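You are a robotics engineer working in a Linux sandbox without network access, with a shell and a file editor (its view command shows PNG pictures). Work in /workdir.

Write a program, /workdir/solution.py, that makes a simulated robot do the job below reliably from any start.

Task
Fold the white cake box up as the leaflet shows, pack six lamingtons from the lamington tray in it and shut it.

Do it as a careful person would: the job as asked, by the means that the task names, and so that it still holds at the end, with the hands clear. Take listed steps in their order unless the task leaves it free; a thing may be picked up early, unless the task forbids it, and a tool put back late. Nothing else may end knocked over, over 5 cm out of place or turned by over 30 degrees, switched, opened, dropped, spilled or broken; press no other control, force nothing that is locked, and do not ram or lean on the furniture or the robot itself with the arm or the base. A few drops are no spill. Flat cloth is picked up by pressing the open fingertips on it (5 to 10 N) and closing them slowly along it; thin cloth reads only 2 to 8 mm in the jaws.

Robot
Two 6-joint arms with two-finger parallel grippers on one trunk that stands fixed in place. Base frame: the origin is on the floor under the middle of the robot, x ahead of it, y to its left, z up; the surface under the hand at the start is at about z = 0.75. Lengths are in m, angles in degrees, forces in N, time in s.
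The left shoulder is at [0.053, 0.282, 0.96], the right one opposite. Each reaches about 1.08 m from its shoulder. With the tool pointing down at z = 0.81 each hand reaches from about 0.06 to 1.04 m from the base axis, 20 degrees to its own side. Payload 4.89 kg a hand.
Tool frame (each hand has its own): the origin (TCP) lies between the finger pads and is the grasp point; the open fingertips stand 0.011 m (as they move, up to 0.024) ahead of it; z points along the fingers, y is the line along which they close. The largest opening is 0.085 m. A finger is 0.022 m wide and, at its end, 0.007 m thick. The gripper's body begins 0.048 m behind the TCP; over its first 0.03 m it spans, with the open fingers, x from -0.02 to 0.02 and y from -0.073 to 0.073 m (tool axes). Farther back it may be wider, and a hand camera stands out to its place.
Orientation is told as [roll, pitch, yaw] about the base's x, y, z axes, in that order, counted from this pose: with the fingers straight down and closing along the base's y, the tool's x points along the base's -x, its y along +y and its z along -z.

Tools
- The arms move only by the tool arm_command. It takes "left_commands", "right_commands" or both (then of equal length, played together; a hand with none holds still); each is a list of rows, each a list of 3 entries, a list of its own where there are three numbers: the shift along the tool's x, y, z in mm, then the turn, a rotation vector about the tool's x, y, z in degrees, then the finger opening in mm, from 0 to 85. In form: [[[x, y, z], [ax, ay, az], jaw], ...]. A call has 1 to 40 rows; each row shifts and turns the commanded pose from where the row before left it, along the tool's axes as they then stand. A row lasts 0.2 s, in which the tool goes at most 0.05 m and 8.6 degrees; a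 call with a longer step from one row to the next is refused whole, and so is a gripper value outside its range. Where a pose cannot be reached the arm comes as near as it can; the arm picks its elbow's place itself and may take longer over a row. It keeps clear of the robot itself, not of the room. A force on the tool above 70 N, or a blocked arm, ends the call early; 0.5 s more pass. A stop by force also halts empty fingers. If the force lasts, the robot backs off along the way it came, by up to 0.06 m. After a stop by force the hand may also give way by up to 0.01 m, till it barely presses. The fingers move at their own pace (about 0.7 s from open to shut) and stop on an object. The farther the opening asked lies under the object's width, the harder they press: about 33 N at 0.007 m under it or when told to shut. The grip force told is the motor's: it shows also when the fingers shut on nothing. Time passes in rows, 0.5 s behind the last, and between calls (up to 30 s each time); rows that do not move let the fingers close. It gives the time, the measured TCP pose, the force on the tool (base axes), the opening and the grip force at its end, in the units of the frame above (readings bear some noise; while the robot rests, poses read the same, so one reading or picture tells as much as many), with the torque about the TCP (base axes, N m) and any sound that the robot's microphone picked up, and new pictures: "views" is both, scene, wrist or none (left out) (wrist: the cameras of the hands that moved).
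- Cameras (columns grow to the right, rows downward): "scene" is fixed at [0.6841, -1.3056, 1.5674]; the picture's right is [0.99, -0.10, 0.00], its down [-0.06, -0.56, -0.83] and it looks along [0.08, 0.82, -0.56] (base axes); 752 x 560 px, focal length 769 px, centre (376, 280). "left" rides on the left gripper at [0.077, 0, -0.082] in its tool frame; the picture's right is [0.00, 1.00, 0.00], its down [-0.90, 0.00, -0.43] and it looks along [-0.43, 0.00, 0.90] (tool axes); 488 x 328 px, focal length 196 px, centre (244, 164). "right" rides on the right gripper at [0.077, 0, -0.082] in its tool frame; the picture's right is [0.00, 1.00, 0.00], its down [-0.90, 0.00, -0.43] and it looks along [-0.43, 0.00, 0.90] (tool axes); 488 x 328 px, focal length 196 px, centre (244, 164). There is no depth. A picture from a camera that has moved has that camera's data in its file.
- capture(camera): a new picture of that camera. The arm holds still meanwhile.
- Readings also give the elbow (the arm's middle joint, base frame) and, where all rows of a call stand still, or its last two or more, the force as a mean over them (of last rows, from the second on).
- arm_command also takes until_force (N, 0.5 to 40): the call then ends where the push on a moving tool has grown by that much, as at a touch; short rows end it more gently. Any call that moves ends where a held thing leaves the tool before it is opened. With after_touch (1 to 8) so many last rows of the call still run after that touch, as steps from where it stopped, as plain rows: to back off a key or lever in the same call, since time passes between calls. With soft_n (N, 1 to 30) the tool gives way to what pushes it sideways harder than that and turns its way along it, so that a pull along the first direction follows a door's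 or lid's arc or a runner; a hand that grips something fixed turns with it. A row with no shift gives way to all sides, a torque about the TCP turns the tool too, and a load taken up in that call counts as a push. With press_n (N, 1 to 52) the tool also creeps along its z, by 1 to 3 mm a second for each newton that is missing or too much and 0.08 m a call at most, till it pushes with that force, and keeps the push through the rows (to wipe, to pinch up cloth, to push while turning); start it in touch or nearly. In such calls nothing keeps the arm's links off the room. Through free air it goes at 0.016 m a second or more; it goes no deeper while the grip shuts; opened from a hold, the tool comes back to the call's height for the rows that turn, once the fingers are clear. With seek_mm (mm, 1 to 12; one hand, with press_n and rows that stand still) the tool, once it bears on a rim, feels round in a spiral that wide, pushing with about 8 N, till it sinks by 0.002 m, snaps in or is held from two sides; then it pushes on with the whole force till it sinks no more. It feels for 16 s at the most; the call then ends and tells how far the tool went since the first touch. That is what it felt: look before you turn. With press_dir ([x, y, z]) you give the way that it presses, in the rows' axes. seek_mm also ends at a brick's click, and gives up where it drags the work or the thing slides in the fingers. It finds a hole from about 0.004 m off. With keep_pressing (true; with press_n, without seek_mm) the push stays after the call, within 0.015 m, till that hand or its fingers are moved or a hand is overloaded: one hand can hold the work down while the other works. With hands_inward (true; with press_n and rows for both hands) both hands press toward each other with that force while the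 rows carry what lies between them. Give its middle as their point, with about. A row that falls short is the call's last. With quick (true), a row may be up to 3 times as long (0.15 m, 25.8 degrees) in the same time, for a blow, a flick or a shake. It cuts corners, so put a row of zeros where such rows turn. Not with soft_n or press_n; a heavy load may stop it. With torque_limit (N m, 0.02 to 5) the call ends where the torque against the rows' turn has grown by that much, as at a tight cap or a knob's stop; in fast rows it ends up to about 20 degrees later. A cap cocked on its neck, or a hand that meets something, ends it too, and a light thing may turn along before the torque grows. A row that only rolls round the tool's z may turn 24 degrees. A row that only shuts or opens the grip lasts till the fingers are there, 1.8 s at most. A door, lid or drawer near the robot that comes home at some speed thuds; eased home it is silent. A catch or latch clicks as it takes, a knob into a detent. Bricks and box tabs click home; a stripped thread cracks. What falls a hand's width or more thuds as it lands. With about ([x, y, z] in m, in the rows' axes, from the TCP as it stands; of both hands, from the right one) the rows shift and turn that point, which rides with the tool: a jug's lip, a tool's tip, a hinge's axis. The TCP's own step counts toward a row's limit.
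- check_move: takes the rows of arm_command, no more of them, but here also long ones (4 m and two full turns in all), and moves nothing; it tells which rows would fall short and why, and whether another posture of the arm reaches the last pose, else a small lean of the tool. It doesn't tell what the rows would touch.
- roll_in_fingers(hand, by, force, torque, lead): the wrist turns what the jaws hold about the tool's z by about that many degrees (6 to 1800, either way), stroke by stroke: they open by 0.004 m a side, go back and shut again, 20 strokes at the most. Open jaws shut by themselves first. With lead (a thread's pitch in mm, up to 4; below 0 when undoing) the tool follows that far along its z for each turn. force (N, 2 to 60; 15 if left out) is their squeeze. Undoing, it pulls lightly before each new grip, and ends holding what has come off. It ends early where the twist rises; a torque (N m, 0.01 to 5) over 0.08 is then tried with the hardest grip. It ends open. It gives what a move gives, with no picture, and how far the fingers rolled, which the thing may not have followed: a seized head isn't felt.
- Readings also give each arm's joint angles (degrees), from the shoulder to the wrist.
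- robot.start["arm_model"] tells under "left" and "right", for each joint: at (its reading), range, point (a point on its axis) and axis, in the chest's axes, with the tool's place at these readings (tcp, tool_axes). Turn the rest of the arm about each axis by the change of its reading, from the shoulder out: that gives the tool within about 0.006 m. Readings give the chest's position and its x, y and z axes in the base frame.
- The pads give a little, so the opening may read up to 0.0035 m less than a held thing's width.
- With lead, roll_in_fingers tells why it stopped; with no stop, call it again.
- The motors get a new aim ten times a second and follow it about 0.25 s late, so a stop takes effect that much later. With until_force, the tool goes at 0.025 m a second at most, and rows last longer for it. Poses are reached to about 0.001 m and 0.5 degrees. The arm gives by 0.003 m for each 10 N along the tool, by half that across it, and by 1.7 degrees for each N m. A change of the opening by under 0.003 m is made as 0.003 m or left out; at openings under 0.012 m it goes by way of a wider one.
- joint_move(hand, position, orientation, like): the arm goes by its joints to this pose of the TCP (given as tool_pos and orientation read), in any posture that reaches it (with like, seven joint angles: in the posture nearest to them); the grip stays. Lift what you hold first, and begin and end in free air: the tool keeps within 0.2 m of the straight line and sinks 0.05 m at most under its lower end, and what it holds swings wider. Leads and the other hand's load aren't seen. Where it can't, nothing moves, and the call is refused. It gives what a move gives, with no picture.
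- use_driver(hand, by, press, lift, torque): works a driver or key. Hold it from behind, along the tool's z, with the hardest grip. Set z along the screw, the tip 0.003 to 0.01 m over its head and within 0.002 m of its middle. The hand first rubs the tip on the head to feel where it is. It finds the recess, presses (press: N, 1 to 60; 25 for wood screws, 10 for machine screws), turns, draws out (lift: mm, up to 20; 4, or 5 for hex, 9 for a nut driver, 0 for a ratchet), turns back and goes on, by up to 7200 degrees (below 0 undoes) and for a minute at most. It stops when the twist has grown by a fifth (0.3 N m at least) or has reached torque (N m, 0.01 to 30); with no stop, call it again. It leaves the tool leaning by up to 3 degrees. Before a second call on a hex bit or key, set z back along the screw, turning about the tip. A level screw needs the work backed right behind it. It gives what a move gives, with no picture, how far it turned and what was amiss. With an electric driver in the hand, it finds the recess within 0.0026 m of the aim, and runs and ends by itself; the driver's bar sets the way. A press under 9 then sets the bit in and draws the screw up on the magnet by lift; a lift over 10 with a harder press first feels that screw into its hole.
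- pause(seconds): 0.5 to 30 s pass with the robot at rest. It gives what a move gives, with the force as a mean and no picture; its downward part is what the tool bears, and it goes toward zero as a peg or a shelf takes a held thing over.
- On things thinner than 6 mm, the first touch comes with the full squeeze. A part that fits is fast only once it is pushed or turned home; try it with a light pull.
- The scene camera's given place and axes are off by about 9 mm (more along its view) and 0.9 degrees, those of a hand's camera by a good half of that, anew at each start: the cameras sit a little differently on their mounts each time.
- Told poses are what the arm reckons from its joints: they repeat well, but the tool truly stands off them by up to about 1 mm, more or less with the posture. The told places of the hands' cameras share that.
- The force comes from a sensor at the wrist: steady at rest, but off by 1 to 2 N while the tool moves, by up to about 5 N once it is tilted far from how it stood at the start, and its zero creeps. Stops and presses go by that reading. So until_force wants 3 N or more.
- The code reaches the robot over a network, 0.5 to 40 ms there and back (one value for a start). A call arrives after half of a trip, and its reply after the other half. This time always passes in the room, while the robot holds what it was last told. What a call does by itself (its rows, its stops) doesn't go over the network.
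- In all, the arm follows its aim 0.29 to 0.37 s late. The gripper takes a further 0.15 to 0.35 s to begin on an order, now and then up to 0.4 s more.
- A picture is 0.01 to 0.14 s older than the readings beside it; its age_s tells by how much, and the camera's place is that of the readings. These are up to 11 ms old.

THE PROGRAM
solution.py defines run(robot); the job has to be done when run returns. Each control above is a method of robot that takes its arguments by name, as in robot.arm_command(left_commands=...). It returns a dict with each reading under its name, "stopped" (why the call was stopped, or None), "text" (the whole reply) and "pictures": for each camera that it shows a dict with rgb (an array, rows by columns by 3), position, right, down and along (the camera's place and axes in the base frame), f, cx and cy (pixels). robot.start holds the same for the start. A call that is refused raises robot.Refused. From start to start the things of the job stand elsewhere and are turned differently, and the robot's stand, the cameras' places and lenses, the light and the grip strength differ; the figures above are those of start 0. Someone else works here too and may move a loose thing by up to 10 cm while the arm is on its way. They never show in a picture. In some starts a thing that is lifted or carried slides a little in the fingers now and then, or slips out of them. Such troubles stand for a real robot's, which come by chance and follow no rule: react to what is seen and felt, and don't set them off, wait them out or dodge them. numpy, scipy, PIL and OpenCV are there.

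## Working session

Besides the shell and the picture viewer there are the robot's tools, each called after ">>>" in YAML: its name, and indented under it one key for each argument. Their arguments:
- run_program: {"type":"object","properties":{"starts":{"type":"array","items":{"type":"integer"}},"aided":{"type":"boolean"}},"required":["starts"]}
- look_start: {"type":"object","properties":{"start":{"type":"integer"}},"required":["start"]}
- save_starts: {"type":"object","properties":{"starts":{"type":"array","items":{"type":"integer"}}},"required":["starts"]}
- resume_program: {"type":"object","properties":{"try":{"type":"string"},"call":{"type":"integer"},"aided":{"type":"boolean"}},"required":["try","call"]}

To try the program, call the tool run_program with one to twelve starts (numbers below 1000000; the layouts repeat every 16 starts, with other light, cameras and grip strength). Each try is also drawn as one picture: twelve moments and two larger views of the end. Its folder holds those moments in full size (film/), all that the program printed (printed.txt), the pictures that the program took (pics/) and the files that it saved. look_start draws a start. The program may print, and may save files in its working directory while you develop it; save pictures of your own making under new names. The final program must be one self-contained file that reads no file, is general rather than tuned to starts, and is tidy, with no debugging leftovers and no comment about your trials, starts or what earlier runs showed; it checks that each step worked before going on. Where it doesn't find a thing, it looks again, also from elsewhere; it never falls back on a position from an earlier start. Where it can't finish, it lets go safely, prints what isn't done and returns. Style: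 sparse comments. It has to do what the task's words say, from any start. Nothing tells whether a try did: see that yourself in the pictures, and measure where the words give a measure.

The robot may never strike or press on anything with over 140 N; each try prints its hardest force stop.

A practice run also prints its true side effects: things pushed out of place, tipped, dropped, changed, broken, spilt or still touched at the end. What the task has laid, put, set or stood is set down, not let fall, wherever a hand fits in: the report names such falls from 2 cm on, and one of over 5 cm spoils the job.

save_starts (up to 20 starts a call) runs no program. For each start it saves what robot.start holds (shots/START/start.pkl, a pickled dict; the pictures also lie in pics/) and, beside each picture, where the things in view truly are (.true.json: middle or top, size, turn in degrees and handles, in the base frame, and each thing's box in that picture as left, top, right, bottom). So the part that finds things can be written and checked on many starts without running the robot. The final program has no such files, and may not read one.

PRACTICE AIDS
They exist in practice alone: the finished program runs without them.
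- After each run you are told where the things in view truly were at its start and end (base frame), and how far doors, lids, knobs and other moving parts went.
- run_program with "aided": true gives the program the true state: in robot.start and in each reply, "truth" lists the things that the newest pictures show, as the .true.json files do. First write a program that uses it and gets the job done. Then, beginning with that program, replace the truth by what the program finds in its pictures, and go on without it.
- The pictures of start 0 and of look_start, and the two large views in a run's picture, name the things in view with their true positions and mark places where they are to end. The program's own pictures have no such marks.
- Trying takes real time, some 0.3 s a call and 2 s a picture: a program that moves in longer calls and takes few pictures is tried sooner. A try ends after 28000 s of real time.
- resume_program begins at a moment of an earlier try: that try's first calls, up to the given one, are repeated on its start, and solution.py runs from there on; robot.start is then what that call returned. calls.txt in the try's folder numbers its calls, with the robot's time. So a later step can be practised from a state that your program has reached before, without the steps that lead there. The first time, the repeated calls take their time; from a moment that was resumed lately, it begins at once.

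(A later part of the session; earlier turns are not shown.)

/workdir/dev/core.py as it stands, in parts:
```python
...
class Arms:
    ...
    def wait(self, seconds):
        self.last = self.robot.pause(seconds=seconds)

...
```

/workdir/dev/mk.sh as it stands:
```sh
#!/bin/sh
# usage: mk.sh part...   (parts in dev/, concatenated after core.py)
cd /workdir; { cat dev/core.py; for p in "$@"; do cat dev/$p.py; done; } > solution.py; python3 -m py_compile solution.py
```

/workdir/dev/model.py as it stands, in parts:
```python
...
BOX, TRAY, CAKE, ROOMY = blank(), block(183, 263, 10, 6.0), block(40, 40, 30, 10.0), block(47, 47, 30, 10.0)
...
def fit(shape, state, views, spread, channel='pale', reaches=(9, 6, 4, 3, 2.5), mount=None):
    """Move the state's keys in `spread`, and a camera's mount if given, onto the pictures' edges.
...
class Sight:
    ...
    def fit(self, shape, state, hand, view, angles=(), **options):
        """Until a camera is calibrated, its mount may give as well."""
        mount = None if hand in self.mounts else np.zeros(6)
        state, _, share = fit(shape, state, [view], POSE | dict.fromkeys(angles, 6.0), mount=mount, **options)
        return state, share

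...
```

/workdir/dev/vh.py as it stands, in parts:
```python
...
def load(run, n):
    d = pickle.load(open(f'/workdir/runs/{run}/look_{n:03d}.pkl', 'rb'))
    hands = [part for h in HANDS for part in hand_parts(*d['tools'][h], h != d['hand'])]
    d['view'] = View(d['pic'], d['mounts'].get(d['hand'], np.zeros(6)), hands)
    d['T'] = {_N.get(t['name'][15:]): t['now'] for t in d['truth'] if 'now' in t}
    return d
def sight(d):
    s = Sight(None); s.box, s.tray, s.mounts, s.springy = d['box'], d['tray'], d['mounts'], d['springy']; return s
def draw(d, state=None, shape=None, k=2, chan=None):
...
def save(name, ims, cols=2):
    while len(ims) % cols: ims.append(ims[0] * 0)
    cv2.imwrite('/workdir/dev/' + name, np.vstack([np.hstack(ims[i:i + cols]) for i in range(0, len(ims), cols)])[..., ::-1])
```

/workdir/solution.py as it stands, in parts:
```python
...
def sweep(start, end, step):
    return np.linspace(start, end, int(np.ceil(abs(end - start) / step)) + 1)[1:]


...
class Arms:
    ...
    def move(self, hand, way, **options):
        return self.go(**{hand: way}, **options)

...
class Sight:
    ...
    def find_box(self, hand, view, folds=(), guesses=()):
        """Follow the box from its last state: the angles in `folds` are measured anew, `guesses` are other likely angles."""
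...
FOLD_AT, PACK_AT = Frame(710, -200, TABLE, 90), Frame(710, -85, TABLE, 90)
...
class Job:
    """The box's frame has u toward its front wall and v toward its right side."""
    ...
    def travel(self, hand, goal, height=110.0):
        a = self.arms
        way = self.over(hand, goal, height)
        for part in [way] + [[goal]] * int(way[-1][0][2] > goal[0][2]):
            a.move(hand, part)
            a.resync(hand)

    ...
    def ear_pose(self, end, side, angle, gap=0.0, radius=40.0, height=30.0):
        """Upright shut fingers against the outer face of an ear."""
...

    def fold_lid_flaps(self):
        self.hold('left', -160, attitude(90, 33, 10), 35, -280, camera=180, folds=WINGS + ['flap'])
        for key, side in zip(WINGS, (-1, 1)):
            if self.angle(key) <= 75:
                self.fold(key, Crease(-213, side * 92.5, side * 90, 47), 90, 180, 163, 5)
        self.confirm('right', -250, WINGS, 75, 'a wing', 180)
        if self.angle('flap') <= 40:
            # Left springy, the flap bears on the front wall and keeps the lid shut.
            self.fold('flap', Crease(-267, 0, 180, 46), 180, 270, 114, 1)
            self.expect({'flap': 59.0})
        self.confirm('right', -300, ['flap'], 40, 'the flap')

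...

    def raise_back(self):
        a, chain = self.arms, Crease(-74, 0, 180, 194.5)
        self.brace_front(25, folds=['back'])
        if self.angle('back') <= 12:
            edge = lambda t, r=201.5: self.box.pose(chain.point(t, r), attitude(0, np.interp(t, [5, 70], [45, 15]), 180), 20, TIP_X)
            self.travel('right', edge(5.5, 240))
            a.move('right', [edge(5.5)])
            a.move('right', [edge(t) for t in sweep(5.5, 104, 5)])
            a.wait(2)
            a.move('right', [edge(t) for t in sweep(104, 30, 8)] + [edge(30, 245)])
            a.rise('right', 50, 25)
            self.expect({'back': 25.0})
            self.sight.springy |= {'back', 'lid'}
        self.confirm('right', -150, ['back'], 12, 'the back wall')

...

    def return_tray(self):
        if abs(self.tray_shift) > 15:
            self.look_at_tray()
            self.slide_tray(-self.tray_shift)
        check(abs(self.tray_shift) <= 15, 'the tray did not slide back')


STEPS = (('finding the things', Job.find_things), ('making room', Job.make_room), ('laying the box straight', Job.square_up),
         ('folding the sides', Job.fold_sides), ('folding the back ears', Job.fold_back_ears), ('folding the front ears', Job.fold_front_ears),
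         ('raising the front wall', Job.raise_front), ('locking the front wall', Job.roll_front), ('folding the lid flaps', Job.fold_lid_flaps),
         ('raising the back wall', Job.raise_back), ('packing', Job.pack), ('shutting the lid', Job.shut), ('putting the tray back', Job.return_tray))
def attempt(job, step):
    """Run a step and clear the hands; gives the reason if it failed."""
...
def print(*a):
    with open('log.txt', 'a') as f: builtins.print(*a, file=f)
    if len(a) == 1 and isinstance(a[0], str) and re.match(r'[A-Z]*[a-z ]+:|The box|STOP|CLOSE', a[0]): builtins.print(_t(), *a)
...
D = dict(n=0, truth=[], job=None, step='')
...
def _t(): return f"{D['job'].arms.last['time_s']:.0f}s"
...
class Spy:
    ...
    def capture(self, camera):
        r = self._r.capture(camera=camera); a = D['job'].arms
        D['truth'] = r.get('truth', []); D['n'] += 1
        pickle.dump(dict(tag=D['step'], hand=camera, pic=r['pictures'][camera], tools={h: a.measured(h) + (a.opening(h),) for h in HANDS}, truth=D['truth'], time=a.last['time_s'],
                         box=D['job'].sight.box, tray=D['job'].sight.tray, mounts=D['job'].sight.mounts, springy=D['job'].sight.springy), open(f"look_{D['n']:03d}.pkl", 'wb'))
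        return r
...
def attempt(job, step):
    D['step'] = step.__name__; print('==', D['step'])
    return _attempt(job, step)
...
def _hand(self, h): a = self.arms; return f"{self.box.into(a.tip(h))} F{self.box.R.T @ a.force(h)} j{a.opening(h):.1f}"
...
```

```bash
cd /workdir; cat > dev/mkres.py <<'EOF'
"""mkres.py RUN LOOK part [nodbg]: builds solution.py whose resumed(robot) gives a Job in the state after that look"""
import sys, subprocess
exec(open('/workdir/dev/vh.py').read())
run_, n, part = sys.argv[1], int(sys.argv[2]), sys.argv[3]
d = load(run_, n); s = sight(d)
try: nxt = load(run_, n + 1)
except Exception: nxt = d
s.find_box(d['hand'], d['view'])
box = s.box if len(sys.argv) < 5 else nxt['box']
f = lambda D: {k: float(v) for k, v in D.items()}
locked = d['tag'] in ('fold_lid_flaps', 'raise_back', 'pack', 'shut', 'return_tray')
open('/workdir/dev/_state.py', 'w').write(f'''

def resumed(robot):
    job = Job(robot); s = job.sight
    s.box, s.tray, s.springy = {f(box)}, {f(d['tray'])}, {d['springy'] or 'set()'}
    s.mounts = {{h: np.array(m) for h, m in { {h: m.tolist() for h, m in d['mounts'].items()} }.items()}}
    job.floor = -0.4
    if {locked}: job.place, job.locked = PACK_AT, True
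    return job


def go_on(job, first, last=None):
    names = [s.__name__ for _, s in STEPS]
    for name, step in STEPS[names.index(first):names.index(last or names[-1]) + 1]:
        for job.retries in range(6 if step is Job.pack else 4):
            why = attempt(job, step)
            if why is None: break
            print(f'{{name}}: {{why}}')
        else: return print('Not done: ' + name)
''')
subprocess.run(['/workdir/dev/mk.sh', 'model', 'job', 'dbg', '_state', part], check=True)
EOF
cat > dev/x1.py <<'EOF'
def run(robot):
    job = resumed(robot); a = job.arms; P = builtins.print
    def show(t): P(t, _t(), 'L', _hand(job, 'left'), a.last['left_orientation'], 'R', _hand(job, 'right'), a.last['right_joint angles'], a.last['left_elbow'], a.last['right_elbow'])
    a.aim['left'] = a.aim['left'][:2] + (0.0,)
    show('s')
    job.travel('right', job.ear_pose(-1, -1, 0, 9), 85); show('t')
    for t0, t1 in ((-15, 45), (45, 75), (75, 90), (90, 105), (105, 120), (120, 135), (135, 155)):
        try: a.move('right', [job.ear_pose(-1, -1, t) for t in sweep(t0, t1, 15)])
        except Failed as e:
            P(e); show(t1); break
        show(t1)
    robot.capture(camera='scene'); robot.capture(camera='right'); robot.capture(camera='left')
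EOF
python3 dev/mkres.py 050_start8 25 x1
```

```text
(no output)
```

>>> resume_program:
  try: "050_start8"
  call: 98

```text
start 8: the program ran to its end; ended at 191 s after 12 calls; force stops 0; side effects: cake box is still touched; cake box left back ear is still touched; picture: runs/051_start8/film.png
truly, at the start (base frame, m): white cake box middle [0.807, -0.034, 0.751], turned -152.0 degrees; lamington middle [0.839, 0.321, 0.769], turned 0.0 degrees; white cake box inside top [0.808, -0.036, 0.753], turned -152.0 degrees; lamington middle [0.758, 0.251, 0.769], turned -1.0 degrees; lamington middle [0.768, 0.402, 0.769], turned 2.0 degrees; lamington middle [0.834, 0.246, 0.769], turned -9.0 degrees; lamington middle [0.844, 0.397, 0.769], turned -7.0 degrees; lamington middle [0.763, 0.327, 0.769], turned -6.0 degrees; white cake box right side middle [0.698, -0.092, 0.751], turned to -0.0 degrees (shut 90.0, open 0.0); white cake box right front ear middle [0.651, -0.004, 0.751], turned to -0.0 degrees (shut 90.0, open 0.0); white cake box right back ear middle [0.745, -0.181, 0.751], turned to 0.0 degrees (shut 90.0, open 0.0); lamington tray middle [0.801, 0.324, 0.756], turned -4.0 degrees; white cake box front wall middle [0.76, 0.056, 0.751], turned to -0.0 degrees (shut 90.0, open 0.0); white cake box wall top middle [0.745, 0.083, 0.751], turned to -0.0 degrees (shut 90.0, open 0.0); white cake box right lid wing middle [0.802, -0.265, 0.751], turned to 0.0 degrees (shut 90.0, open 0.0); white cake box inner wall middle [0.731, 0.11, 0.751], turned to -0.0 degrees (shut 90.0, open 0.0)
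truly, at the end (base frame, m): white cake box middle [0.712, -0.202, 0.751], turned -177.0 degrees; lamington middle [0.839, 0.321, 0.769], turned 0.0 degrees; white cake box inside top [0.712, -0.204, 0.753], turned -177.0 degrees; lamington middle [0.844, 0.397, 0.769], turned -7.0 degrees; white cake box left back ear middle [0.806, -0.243, 0.782], turned to 151.8 degrees (shut 90.0, open 0.0); white cake box left side middle [0.817, -0.197, 0.778], turned to 72.2 degrees (shut 90.0, open 0.0); white cake box front wall middle [0.708, -0.1, 0.752], turned to 0.1 degrees (shut 90.0, open 0.0); white cake box wall top middle [0.706, -0.07, 0.752], turned to -0.0 degrees (shut 90.0, open 0.0); white cake box right side middle [0.611, -0.207, 0.779], turned to 79.9 degrees (shut 90.0, open 0.0); white cake box right front ear middle [0.606, -0.107, 0.778], turned to -1.1 degrees (shut 90.0, open 0.0); white cake box back wall middle [0.717, -0.304, 0.751], turned to 0.0 degrees (shut 90.0, open 0.0); white cake box inner wall middle [0.705, -0.039, 0.752], turned to -0.0 degrees (shut 90.0, open 0.0); white cake box left front ear middle [0.812, -0.097, 0.778], turned to -0.0 degrees (shut 90.0, open 0.0); white cake box left lid wing middle [0.834, -0.398, 0.752], turned to 0.0 degrees (shut 90.0, open 0.0); white cake box right back ear middle [0.615, -0.307, 0.778], turned to -1.1 degrees (shut 90.0, open 0.0); white cake box lid middle [0.721, -0.4, 0.751], turned to -0.0 degrees (shut 90.0, open 0.0)
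truly, parts that move: white cake box right side turns from 90 (shut) to 0 (open) degrees: -0 at the start, -0.8 to 136.3 on the way, 79.9 at the end; white cake box right front ear turns from 90 (shut) to 0 (open) degrees: -0 at the start, -3.5 to -0 on the way, -1.1 at the end; white cake box right back ear turns from 90 (shut) to 0 (open) degrees: 0 at the start, -3.4 to 0 on the way, -1.1 at the end; white cake box front wall turns from 90 (shut) to 0 (open) degrees: -0 at the start, -0 to 0.1 on the way, 0.1 at the end; white cake box wall top turns from 90 (shut) to 0 (open) degrees: -0 at the start, -0 to -0 on the way, -0 at the end; white cake box right lid wing turns from 90 (shut) to 0 (open) degrees: 0 at the start, 0 to 0 on the way, 0 at the end; white cake box inner wall turns from 90 (shut) to 0 (open) degrees: -0 at the start, -0 to -0 on the way, -0 at the end; white cake box lid turns from 90 (shut) to 0 (open) degrees: 0 at the start, 0 to 0 on the way, -0 at the end
s 180s L [34.3 -0.7  3.8] F[ 4.3  5.3 28.6] j0.0 [-30.8, -4.9, 4.5] R [-122.3   15.1  181.2] F[ 0.3 -0.3 -0.2] j85.1 [-3.6, 24.9, 0.0, 89.3, 114.0, 89.8, -6.4] [0.377, 0.257, 1.1911] [0.2389, -0.4239, 1.3451]
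t 184s L [34.2 -0.8  3.7] F[ 4.5  6.7 34.9] j0.0 [-31.1, -4.9, 4.4] R [-110.5 -129.7   30.4] F[-0.  -0.2 -0.2] j0.0 [-1.4, 51.8, 0.0, 65.1, 116.9, 89.9, -4.6] [0.3781, 0.2569, 1.1911] [0.3939, -0.421, 1.2229]
45 185s L [34.2 -0.8  3.7] F[ 4.1  6.2 34.6] j0.0 [-31.1, -4.9, 4.4] R [-111.4  -87.6   37.4] F[-0.4 -1.4 -1.4] j0.0 [-1.6, 46.0, 0.0, 75.2, 121.2, 90.4, -5.2] [0.3781, 0.2569, 1.1911] [0.366, -0.421, 1.255]
75 186s L [34.3 -0.7  3.7] F[ 5.   7.  35.2] j0.0 [-31.1, -4.8, 4.3] R [-91.7 -68.4  40.2] F[-1.  -1.4 -0.3] j0.0 [-0.1, 43.7, 0.0, 78.9, 122.6, 90.4, -3.7] [0.3781, 0.2569, 1.1911] [0.354, -0.414, 1.267]
90 187s L [34.3 -0.7  3.7] F[ 3.   4.3 34.2] j0.0 [-31.1, -4.9, 4.5] R [-78.4 -64.9  40.3] F[-1.5 -0.7 -0.6] j0.0 [0.9, 43.6, 0.0, 79.2, 122.7, 90.4, -2.7] [0.3768, 0.2569, 1.191] [0.3531, -0.408, 1.2679]
105 188s L [34.3 -0.7  3.7] F[ 2.8  4.1 34. ] j0.0 [-31.1, -4.9, 4.5] R [-69.8 -63.6  39.9] F[-0.5 -0.3 -0.3] j0.0 [1.6, 43.6, 0.0, 79.1, 122.6, 90.4, -2.1] [0.3768, 0.2569, 1.191] [0.353, -0.405, 1.2679]
120 189s L [34.3 -0.8  3.7] F[ 3.2  4.4 34.5] j0.0 [-31.1, -4.9, 4.6] R [-60.8 -64.4  39. ] F[-0.9 -0.3  0. ] j0.0 [2.3, 44.0, 0.0, 78.7, 122.5, 90.4, -1.3] [0.3768, 0.2569, 1.191] [0.355, -0.4009, 1.266]
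135 190s L [34.3 -0.8  3.7] F[ 2.9  4.2 34.6] j0.0 [-31.1, -4.9, 4.6] R [-51.6 -67.1  37.3] F[-0.7  0.1 -0.3] j0.0 [3.0, 44.6, 0.0, 77.8, 122.2, 90.4, -0.6] [0.3768, 0.2569, 1.191] [0.358, -0.397, 1.2632]
155 191s L [34.3 -0.8  3.7] F[ 3.3  4.5 34.2] j0.0 [-31.1, -4.9, 4.6] R [-40.5 -75.4  35.4] F[-0.6  0.2 -0.2] j0.0 [3.9, 46.0, 0.0, 75.5, 121.3, 90.4, 0.3] [0.3768, 0.2569, 1.191] [0.364, -0.3921, 1.2551]
```

```bash
cd /workdir; cat > dev/x1.py <<'EOF'
def run(robot):
    job = resumed(robot); a = job.arms; P = builtins.print
    def show(t): P(t, _t(), 'L', _hand(job, 'left'), a.last['left_orientation'], a.last['left_torque'], 'R', _hand(job, 'right'))
    show('s'); P(robot.start['text'][:1500])
    robot.capture(camera='scene'); robot.capture(camera='right'); robot.capture(camera='left')
    a.wait(1); show('w')
EOF
python3 dev/mkres.py 050_start8 25 x1
```

```text
(no output)
```

>>> resume_program:
  try: "050_start8"
  call: 101

```text
start 8: the program ran to its end; ended at 188 s after 4 calls; force stops 1, the hardest at 70 N; side effects: cake box is still touched; cake box left back ear is still touched; picture: runs/052_start8/film.png
truly, at the start (base frame, m): white cake box middle [0.807, -0.034, 0.751], turned -152.0 degrees; lamington middle [0.839, 0.321, 0.769], turned 0.0 degrees; white cake box inside top [0.808, -0.036, 0.753], turned -152.0 degrees; lamington middle [0.758, 0.251, 0.769], turned -1.0 degrees; lamington middle [0.768, 0.402, 0.769], turned 2.0 degrees; lamington middle [0.834, 0.246, 0.769], turned -9.0 degrees; lamington middle [0.844, 0.397, 0.769], turned -7.0 degrees; lamington middle [0.763, 0.327, 0.769], turned -6.0 degrees; white cake box right side middle [0.698, -0.092, 0.751], turned to -0.0 degrees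 (shut 90.0, open 0.0); white cake box right front ear middle [0.651, -0.004, 0.751], turned to -0.0 degrees (shut 90.0, open 0.0); white cake box right back ear middle [0.745, -0.181, 0.751], turned to 0.0 degrees (shut 90.0, open 0.0); lamington tray middle [0.801, 0.324, 0.756], turned -4.0 degrees; white cake box front wall middle [0.76, 0.056, 0.751], turned to -0.0 degrees (shut 90.0, open 0.0); white cake box wall top middle [0.745, 0.083, 0.751], turned to -0.0 degrees (shut 90.0, open 0.0); white cake box right lid wing middle [0.802, -0.265, 0.751], turned to 0.0 degrees (shut 90.0, open 0.0); white cake box inner wall middle [0.731, 0.11, 0.751], turned to -0.0 degrees (shut 90.0, open 0.0)
truly, at the end (base frame, m): white cake box middle [0.712, -0.199, 0.751], turned -177.0 degrees; lamington middle [0.839, 0.321, 0.769], turned 0.0 degrees; white cake box inside top [0.712, -0.2, 0.753], turned -177.0 degrees; lamington middle [0.834, 0.246, 0.769], turned -9.0 degrees; lamington middle [0.844, 0.397, 0.769], turned -7.0 degrees; white cake box left back ear middle [0.79, -0.267, 0.785], turned to 85.1 degrees (shut 90.0, open 0.0); white cake box front wall middle [0.706, -0.097, 0.752], turned to 0.6 degrees (shut 90.0, open 0.0); white cake box wall top middle [0.704, -0.066, 0.752], turned to -0.0 degrees (shut 90.0, open 0.0); white cake box back wall middle [0.718, -0.3, 0.752], turned to 0.2 degrees (shut 90.0, open 0.0); white cake box left side middle [0.814, -0.193, 0.779], turned to 77.7 degrees (shut 90.0, open 0.0); white cake box right side middle [0.611, -0.204, 0.779], turned to 79.9 degrees (shut 90.0, open 0.0); white cake box right front ear middle [0.604, -0.105, 0.778], turned to -1.1 degrees (shut 90.0, open 0.0); white cake box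 left front ear middle [0.808, -0.093, 0.778], turned to -0.0 degrees (shut 90.0, open 0.0); white cake box inner wall middle [0.702, -0.036, 0.752], turned to -0.0 degrees (shut 90.0, open 0.0); white cake box left lid wing middle [0.836, -0.393, 0.752], turned to 0.1 degrees (shut 90.0, open 0.0); white cake box lid middle [0.723, -0.396, 0.752], turned to -0.3 degrees (shut 90.0, open 0.0)
truly, parts that move: white cake box right side turns from 90 (shut) to 0 (open) degrees: -0 at the start, -0 to 79.9 on the way, 79.9 at the end; white cake box right front ear turns from 90 (shut) to 0 (open) degrees: -0 at the start, -1.1 to -0 on the way, -1.1 at the end; white cake box right back ear turns from 90 (shut) to 0 (open) degrees: 0 at the start, -1.1 to 0 on the way, -1.1 at the end; white cake box front wall turns from 90 (shut) to 0 (open) degrees: -0 at the start, -0 to 0.7 on the way, 0.6 at the end; white cake box wall top turns from 90 (shut) to 0 (open) degrees: -0 at the start, -0 to -0 on the way, -0 at the end; white cake box right lid wing turns from 90 (shut) to 0 (open) degrees: 0 at the start, 0 to 0 on the way, 0 at the end; white cake box inner wall turns from 90 (shut) to 0 (open) degrees: -0 at the start, -0 to -0 on the way, -0 at the end; white cake box left side turns from 90 (shut) to 0 (open) degrees: 78.6 at the start, 77.7 to 78.6 on the way, 77.7 at the end
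s 186s L [36.3 -0.4  5.2] F[-1.2 -0.8  4.9] j0.8 [-31.0, -4.4, 4.4] [-0.14, 0.12, 0.0] R [-84.6 -70.5  42.8] F[ 0.4 -0.  -1. ] j0.0
time_s: 186.3
left_tool_pos: [0.7059, -0.1531, 0.7757]
left_orientation: [-31.0, -4.4, 4.4]
left_contact_force: [0.9, -1.2, 4.9]
left_torque: [-0.14, 0.12, 0.0]
left_opening: 0.0008
left_gripper_force: 0.0
left_joint angles: [25.9, 56.7, 0.0, 72.0, 149.0, 65.7, 33.4]
left_elbow: [0.376, 0.2589, 1.1932]
right_tool_pos: [0.7849, -0.2819, 0.8168]
right_orientation: [-0.6, -0.8, 3.4]
right_contact_force: [0.0, 0.4, -1.0]
right_torque: [-0.13, -0.01, -0.02]
right_opening: 0.0
right_gripper_force: 24.9
right_joint angles: [0.5, 43.5, 0.0, 79.1, 123.4, 90.5, -2.9]
right_elbow: [0.3519, -0.4099, 1.2689]
right joints allow a turn about the tool's z of: [170.0, -170.0]
chest position: [-0.0003, -0.0003, 0.9599]
chest axes: [[1.0, 0.0002, 0.0001], [-0.0002, 1.0, 0.0003], [-0.0001, -0.0003, 1.0]]
stops so far: 1, the hardest at 70 N
stopped in row 10 (left hand): the force on the tool passed its limit at 70 N (the readings are from after the stop); the commanded pose is now the measured one
w 188s L [36.9 -0.5  4.9] F[0.8 0.1 3.6] j0.0 [-30.9, -4.6, 4.4] [-0.07, 0.07, -0.01] R [-85.4 -70.9  43.1] F[ 0.6 -0.1 -0.5] j0.0
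```

```bash
cd /workdir; cat > dev/x1.py <<'EOF'
def run(robot):
    job = resumed(robot); a = job.arms; P = builtins.print
    def show(t): P(t, _t(), 'L', _hand(job, 'left'), a.last['left_orientation'], a.last['left_gripper_force'], 'R', _hand(job, 'right'))
    a.aim['left'] = a.aim['left'][:2] + (0.0,)
    show('s'); end, angle, dwell = -1, 155, 3
    for side in (-1, 1):
        job.travel('right', job.ear_pose(end, side, 0, 9), 85); show('t')
        a.move('right', [job.ear_pose(end, side, t) for t in sweep(-15, angle, 15)]); show('f')
        a.wait(dwell); show('w')
        a.move('right', [job.ear_pose(end, side, t) for t in sweep(angle, 0.55 * angle - 12, 20)]); show('b')
EOF
python3 dev/mkres.py 050_start11 28 x1
```

```text
(no output)
```

>>> resume_program:
  try: "050_start11"
  call: 136

```text
start 11: the program ran to its end; ended at 309 s after 10 calls; force stops 0; side effects: cake box is still touched; picture: runs/053_start11/film.png
truly, at the start (base frame, m): white cake box middle [0.712, -0.152, 0.751], turned -173.0 degrees; lamington middle [0.648, 0.213, 0.769], turned -121.0 degrees; white cake box inside top [0.712, -0.154, 0.753], turned -173.0 degrees; lamington middle [0.681, 0.281, 0.769], turned -113.0 degrees; lamington middle [0.818, 0.215, 0.769], turned -110.0 degrees; lamington middle [0.749, 0.248, 0.769], turned -118.0 degrees; lamington middle [0.785, 0.147, 0.769], turned -119.0 degrees; lamington middle [0.716, 0.18, 0.769], turned -112.0 degrees; white cake box right side middle [0.588, -0.167, 0.751], turned to 0.0 degrees (shut 90.0, open 0.0); white cake box right back ear middle [0.6, -0.266, 0.751], turned to 0.0 degrees (shut 90.0, open 0.0); white cake box right front ear middle [0.577, -0.067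, 0.751], turned to -0.0 degrees (shut 90.0, open 0.0); white cake box back wall middle [0.723, -0.253, 0.751], turned to -0.0 degrees (shut 90.0, open 0.0); white cake box front wall middle [0.7, -0.051, 0.751], turned to -0.0 degrees (shut 90.0, open 0.0); white cake box right lid wing middle [0.623, -0.365, 0.751], turned to 0.0 degrees (shut 90.0, open 0.0); white cake box wall top middle [0.697, -0.021, 0.751], turned to -0.0 degrees (shut 90.0, open 0.0); white cake box inner wall middle [0.693, 0.01, 0.751], turned to -0.0 degrees (shut 90.0, open 0.0)
truly, at the end (base frame, m): white cake box middle [0.694, -0.159, 0.751], turned -174.0 degrees; lamington middle [0.648, 0.213, 0.769], turned -121.0 degrees; white cake box inside top [0.694, -0.161, 0.753], turned -174.0 degrees; lamington middle [0.681, 0.281, 0.769], turned -113.0 degrees; lamington middle [0.818, 0.215, 0.769], turned -110.0 degrees; lamington middle [0.749, 0.248, 0.769], turned -118.0 degrees; lamington middle [0.785, 0.147, 0.769], turned -119.0 degrees; lamington middle [0.716, 0.18, 0.769], turned -112.0 degrees; white cake box right back ear middle [0.623, -0.251, 0.786], turned to 64.0 degrees (shut 90.0, open 0.0); white cake box left side middle [0.795, -0.148, 0.779], turned to 79.4 degrees (shut 90.0, open 0.0); white cake box front wall middle [0.683, -0.058, 0.752], turned to 0.8 degrees (shut 90.0, open 0.0); white cake box back wall middle [0.706, -0.26, 0.752], turned to 0.2 degrees (shut 90.0, open 0.0); white cake box right lid wing middle [0.605, -0.372, 0.752], turned to 0.2 degrees (shut 90.0, open 0.0); white cake box left back ear middle [0.779, -0.234, 0.783], turned to 61.9 degrees (shut 90.0, open 0.0); white cake box lid middle [0.716, -0.356, 0.752], turned to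 -0.2 degrees (shut 90.0, open 0.0); white cake box right side middle [0.589, -0.171, 0.778], turned to 70.5 degrees (shut 90.0, open 0.0)
truly, parts that move: white cake box right side turns from 90 (shut) to 0 (open) degrees: 0 at the start, 0 to 133.4 on the way, 70.5 at the end; white cake box right back ear turns from 90 (shut) to 0 (open) degrees: 0 at the start, 0 to 114.5 on the way, 64 at the end; white cake box right front ear turns from 90 (shut) to 0 (open) degrees: -0 at the start, -0 to -0 on the way, -0 at the end; white cake box back wall turns from 90 (shut) to 0 (open) degrees: -0 at the start, -0 to 0.2 on the way, 0.2 at the end; white cake box front wall turns from 90 (shut) to 0 (open) degrees: -0 at the start, -0 to 0.8 on the way, 0.8 at the end; white cake box right lid wing turns from 90 (shut) to 0 (open) degrees: 0 at the start, 0 to 0.2 on the way, 0.2 at the end; white cake box wall top turns from 90 (shut) to 0 (open) degrees: -0 at the start, -0 to 1.3 on the way, 1.3 at the end; white cake box inner wall turns from 90 (shut) to 0 (open) degrees: -0 at the start, -0 to -0 on the way, -0 at the end
s 285s L [34.  -0.3  3.7] F[ 3.9  6.2 28.4] j0.0 [-30.7, -5.2, 4.1] 21.5 R [-123.9   13.1  180.2] F[ 0.8 -0.5  0.4] j85.2
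t 289s L [33.9 -0.5  3.7] F[ 3.9  7.  34.1] j0.0 [-30.9, -5.2, 4.0] 22.1 R [-110.5 -129.8   31.3] F[ 1.  -0.1  0.9] j0.0
f 292s L [37.9 -1.5  3.8] F[13.5  5.6 32.9] j0.0 [-30.4, -5.0, 4.1] 22.8 R [-41.1 -75.3  34.7] F[-2.2 -0.2  1.5] j0.0
w 296s L [37.7 -1.7  3.7] F[13.3  5.7 34.6] j0.0 [-30.5, -5.0, 4.1] 21.8 R [-40.8 -75.5  34.6] F[-2.  -0.5  0.9] j0.0
b 298s L [37.4 -1.7  3.7] F[12.6  5.8 34.9] j0.0 [-30.6, -5.0, 4.1] 22.9 R [-92.6 -70.   39.9] F[1.3 0.1 0.2] j0.0
t 301s L [37.1 -1.8  3.8] F[10.5  6.2 34.6] j0.0 [-30.7, -5.0, 4.1] 22.6 R [-111.4  130.3   30.2] F[ 0.9 -0.5  0.6] j0.0
f 304s L [36.9 -1.9  3.8] F[ 9.5  4.9 34.2] j0.0 [-30.7, -5.0, 4.1] 22.2 R [-40.   76.4  35. ] F[ 0.1 -0.9  0.9] j0.0
w 307s L [36.7 -2.   3.8] F[ 9.2  5.1 34.3] j0.0 [-30.7, -5.1, 4.2] 22.3 R [-40.2  76.3  34.9] F[ 0.1 -1.1  0.7] j0.0
b 309s L [36.7 -2.   3.8] F[ 9.4  4.5 34.1] j0.0 [-30.7, -5.1, 4.2] 22.3 R [-92.2  69.7  39.7] F[1.1 0.4 0.4] j0.0
```

```bash
cd /workdir; cat > /tmp/a.py <<'EOF'
exec(open('/workdir/dev/vh.py').read())
ims=[]
d=load('050_start12',45); s=sight(d); ims.append(draw(d,s.box)); print(s.fit(BOX,s.box,'right',d['view'],s.springy)); s.find_box(d['hand'],d['view']); ims.append(draw(d,s.box,chan='pale'))
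d=load('050_start10',67); s=sight(d); st,sh=s.fit(BOX,s.box,'right',d['view'],s.springy); print(sh); ims.append(draw(d,st)); s.find_box(d['hand'],d['view'],guesses=[dict(back=89.0, lid=89.0, flap=90.0)]); ims.append(draw(d,s.box))
save('o.png',ims)
EOF
python3 /tmp/a.py
```

```text
({'x': np.float64(703.0799200340003), 'y': np.float64(-87.07063495114923), 'z': np.float64(750.0), 'yaw': np.float64(92.80427139894482), ('side', -1): 89.0, ('side', 1): 89.0, ('ear', -1, -1): 89.0, ('ear', 1, -1): 89.0, ('ear', -1, 1): 89.0, ('ear', 1, 1): 89.0, 'front': 90.0, 'ridge': 87.0, 'inner': 92.0, ('wing', -1): 93.91, ('wing', 1): 93.91, 'flap': 59.0, 'back': np.float64(15.009199866122065), 'lid': np.float64(11.750981128330137)}, np.float64(0.45714285714285713))
0.6988847583643123
```

View /workdir/dev/o.png

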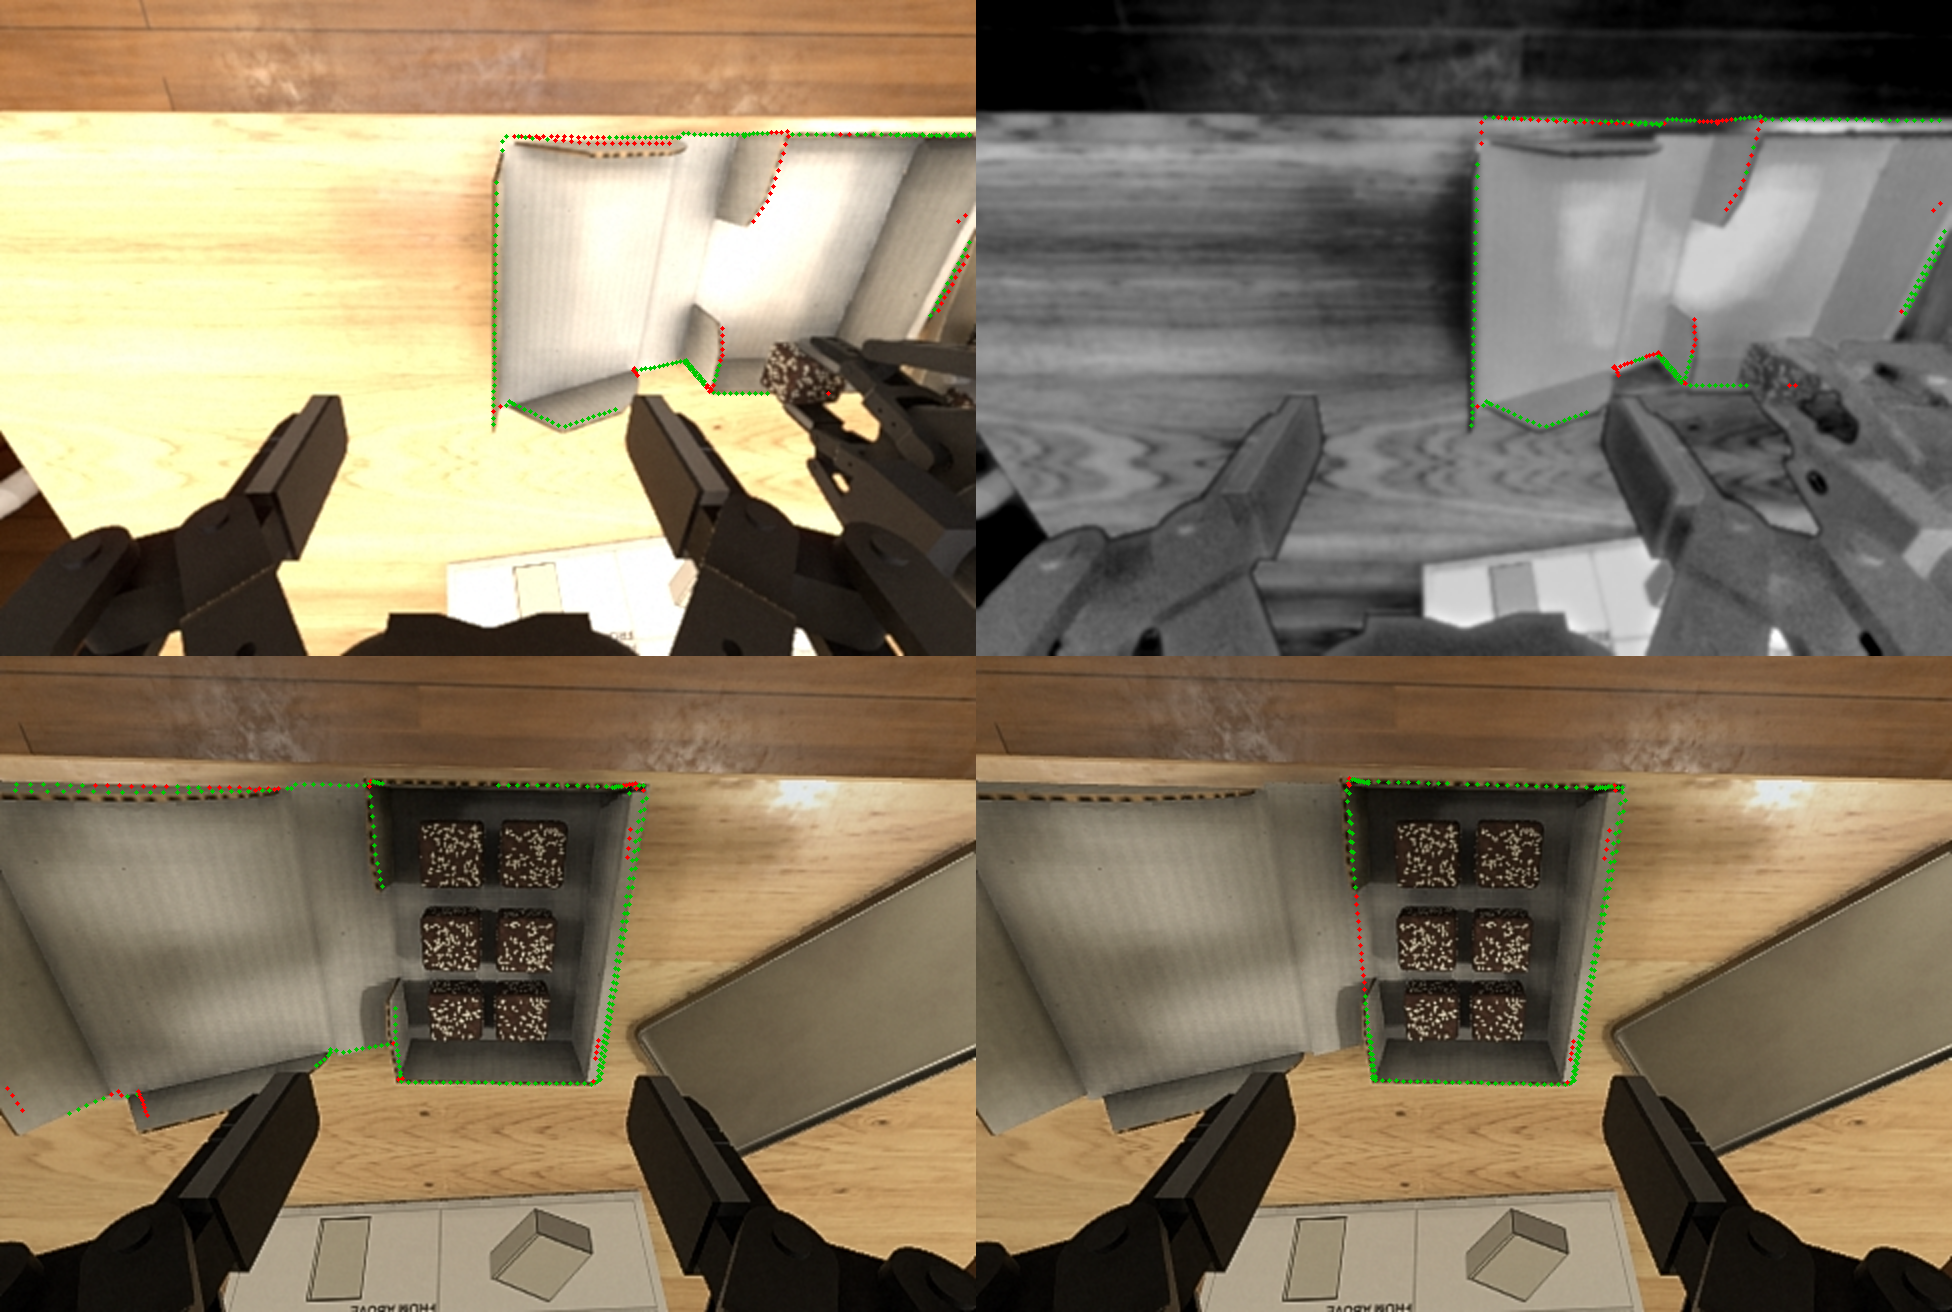

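```bash
cd /workdir && ls . dev runs && cat dev/mk.sh && cat dev/core.py
```

```text
.:
__pycache__
dev
pics
runs
shots
solution.py
start0
tmp

dev:
_state.py
aided.py
core.py
core_aided.py
core_old.py
dbg.py
dbg_aided.py
e1.py
e2.py
e3.py
e4.py
job.py
job_aided.py
keep_raise.py
keep_shut.py
lay.py
lib0.py
looks.py
mk.sh
mkres.py
model.py
mont.py
mounts.pkl
o.png
ortho.py
sol_043.py
t1.py
t2.py
t3.py
t4.py
t5.py
t6.py
t7.py
t8.py
t9.py
vh.py
vt.py
x1.py
x2.py
x3.py
x4.py
x5.py
x6.py
x7.py
x8.py
xg.py

runs:
002_start4
003_start7
004_start7
005_start7
006_start7
007_start3
008_start3
009_start11
010_start11
011_start11
012_start11
013_start11
014_start11
015_start11
016_start11
017_start11
018_start11
019_start11
020_start11
021_start11
022_start11
023_start11
024_start11
025_start11
026_start11
027_start11
028_start11
029_start11
030_start11
031_start11
032_start11
033_start11
034_start11
035_start11
036_start11
037_start11
038_start11
039_start3
039_start6
039_start8
040_start6
041_start6
042_start0
042_start3
042_start6
043_start5
044_start5
045_start5
046_start5
047_start5
048_start5
049_start1
049_start2
049_start4
049_start7
050_start1
050_start10
050_start11
050_start12
050_start8
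050_start9
051_start8
052_start8
053_start11
#!/bin/sh
# usage: mk.sh part...   (parts in dev/, concatenated after core.py)
cd /workdir; { cat dev/core.py; for p in "$@"; do cat dev/$p.py; done; } > solution.py; python3 -m py_compile solution.py
import re

import numpy as np
import cv2
from scipy.spatial.transform import Rotation as Rot

HANDS = ('left', 'right')
DOWN = np.diag([-1.0, 1.0, -1.0])
X, Y, Z = np.eye(3)
HALF = 1.5
TIP_X, TIP_Y = 11.0, 4.7
SIDE_REST = 76.0


class Failed(Exception):
    pass


def check(ok, why):
    if not ok:
        raise Failed(why)


def rot(axis, deg):
    axis = np.asarray(axis, float)
    return Rot.from_rotvec(axis / np.linalg.norm(axis) * np.radians(deg)).as_matrix()


def heading(deg):
    return np.array([np.cos(np.radians(deg)), np.sin(np.radians(deg)), 0.0])


def attitude(camera=90.0, lean=0.0, toward=0.0):
    """Fingers down with the camera at one heading, then the wrist leant toward another."""
    x = heading(camera)
    return rot(heading(toward + 90), lean) @ np.column_stack([x, np.cross(-Z, x), -Z])


def finger_length(jaw):
    return np.interp(jaw, [0, 10, 20, 30, 40, 50, 60, 70, 85], [24.0, 24.5, 24.3, 23.6, 22.5, 21.1, 19.2, 16.6, 11.2])


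def sweep(start, end, step):
    return np.linspace(start, end, int(np.ceil(abs(end - start) / step)) + 1)[1:]


class Frame:
    """A level frame on the table. All lengths are in mm."""

    def __init__(self, x, y, z, yaw):
        self.origin, self.yaw, self.R = np.array([x, y, z], float), yaw, rot(Z, yaw)

    def out(self, p):
        return self.origin + np.asarray(p, float) @ self.R.T

    def into(self, p):
        return (np.asarray(p, float) - self.origin) @ self.R

    def pose(self, p, R, jaw=0.0, x=0.0, y=0.0):
        """The tool pose that puts the point (x, y) of the fingertips' plane at p."""
        R = self.R @ R
        return self.out(p) - R @ [x, y, finger_length(jaw)], R, jaw


class Arms:
    def __init__(self, robot):
        self.robot, self.last = robot, robot.start
        self.aim = {h: self.measured(h) + (min(85.0, self.opening(h)),) for h in HANDS}

    def measured(self, hand):
        turn = Rot.from_euler('xyz', self.last[hand + '_orientation'], degrees=True)
        return np.array(self.last[hand + '_tool_pos']) * 1000, turn.as_matrix() @ DOWN

    def opening(self, hand):
        return self.last[hand + '_opening'] * 1000

    def force(self, hand):
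        return np.array(self.last[hand + '_contact_force'])

    def holds(self, hand):
        """A soft grip barely stands out from the reading's noise, so a low reading is repeated."""
        for _ in range(2):
            if self.last[hand + '_gripper_force'] > 0.5:
                return True
            self.wait(0.5)
        return self.last[hand + '_gripper_force'] > 0.5

    def tip(self, hand):
        p, R = self.measured(hand)
        return p + R[:, 2] * finger_length(self.opening(hand))

    def resync(self, hand):
        self.aim[hand] = self.measured(hand) + (self.aim[hand][2],)

    def shifted(self, hand, by, jaw=None):
        p, R, j = self.aim[hand]
        return p + by, R, j if jaw is None else jaw

    def steps(self, hand, way, step, turn):
        p, R, _ = self.aim[hand]
        poses = []
        for q, Q, jaw in way:
            spin = Rot.from_matrix(R.T @ Q).as_rotvec(degrees=True)
            n = max(1, int(np.ceil(max(np.linalg.norm(q - p) / step, np.linalg.norm(spin) / turn) - 1e-6)))
            for k in np.arange(1, n + 1) / n:
                poses.append((p + (q - p) * k, R @ Rot.from_rotvec(spin * k, degrees=True).as_matrix(), jaw))
            p, R = q, Q
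        return poses

    def rows(self, hand, poses):
        rows = []
        for (p, R, _), (q, Q, jaw) in zip([self.aim[hand]] + poses, poses):
            spin = Rot.from_matrix(R.T @ Q).as_rotvec(degrees=True)
            rows.append([(R.T @ (q - p)).tolist(), spin.tolist(), float(jaw)])
        return rows

    def go(self, step=45.0, turn=8.4, left=None, right=None, carrying=False, **options):
        """Follow a way of poses with one hand or both; tells whether it ran to its end without a touch."""
        ways = {h: w for h, w in zip(HANDS, (left, right)) if w}
        while True:
            ways = {h: self.steps(h, w, step, turn) for h, w in ways.items()}
            n = max(map(len, ways.values()))
            ways = {h: w + w[-1:] * (n - len(w)) for h, w in ways.items()}
            done = min(n, 40)
            self.last = self.robot.arm_command(**{h + '_commands': self.rows(h, w[:done]) for h, w in ways.items()}, **options)
            stop = self.last['stopped']
            for h, w in ways.items():
                self.aim[h] = w[done - 1]
                if stop or 'press_n' in options or 'out of reach' in self.last['text']:
                    self.resync(h)
            check(not carrying or any(map(self.holds, ways)), 'a lamington slipped')
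            if stop:
                if 'as was asked' in stop:
                    return False
                row = re.search(r'row (\d+)', stop)
                check(row and 'left the tool' in stop, stop)
                done = int(row.group(1)) - 1
            if done == n:
                return True
            ways = {h: w[done:] for h, w in ways.items()}

    def move(self, hand, way, **options):
        return self.go(**{hand: way}, **options)

    def wait(self, seconds):
        self.last = self.robot.pause(seconds=seconds)

    def touch(self, hand, by, force=3.0):
        return not self.move(hand, [self.shifted(hand, by)], step=2.0, until_force=force)

    def bear_down(self, hand, force, way=None, **options):
        down = self.aim[hand][1].T @ -Z
        return self.move(hand, way or [self.aim[hand]] * 3, press_n=force, press_dir=down.tolist(), keep_pressing=True, **options)

    def rise(self, hand, height, step=10.0):
        self.move(hand, [self.shifted(hand, Z * height)], step=step)
        self.resync(hand)


class Crease:
    """A flap's hinge, seen at one place along it; `out` is the heading of the flat flap."""

    def __init__(self, u, v, out, width):
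        self.at, self.heading, self.out, self.width = np.array([u, v, HALF]), out, heading(out), width

    def point(self, angle, radius):
        """A point on the flap's outer face."""
        c, s = np.cos(np.radians(angle)), np.sin(np.radians(angle))
        return self.at + self.out * (radius * c + HALF * s) + Z * (radius * s - HALF * c)

    def push_point(self, angle, lap=10.0):
        """Where a fingertip's edge stands when it holds the flap at that angle."""
        if angle <= 90:
            return self.point(angle, self.width) - Z * lap
        return self.point(angle, self.width - lap)


def front_point(wall, roll, radius, off=HALF):
    """A point on the outer face of the inner wall, with the front wall and the roll-over at these angles."""
    arm = lambda t: X * np.cos(np.radians(t)) + Z * np.sin(np.radians(t))
    hinge = np.array([74, 0, HALF]) + 55 * arm(wall) + 6.6 * arm(wall + roll / 2)
    return hinge + radius * arm(wall + roll) + off * arm(wall + roll - 90)


class Pusher:
    """Two slightly parted fingers, side by side along a flap's edge."""
    JAW = 20.0
    REACH = JAW / 2 + TIP_Y

    def __init__(self, box, crease, camera, toward):
        self.box, self.crease, self.camera, self.toward = box, crease, camera, toward

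    def pose(self, p, finger, lean=0.0, swing=0.0):
        """Finger +1 is the one the wrist leans over; a positive swing draws it back from the flap."""
        out, along, R = self.crease.out, heading(self.toward), attitude(self.camera)
        x, y = -TIP_X * np.sign(R[:, 0] @ out), finger * self.REACH * np.sign(R[:, 1] @ along)
        R = rot(np.cross(along, out), swing) @ attitude(self.camera, lean, self.toward)
        return self.box.pose(p + along * finger * self.REACH, R, self.JAW, x, y)
```

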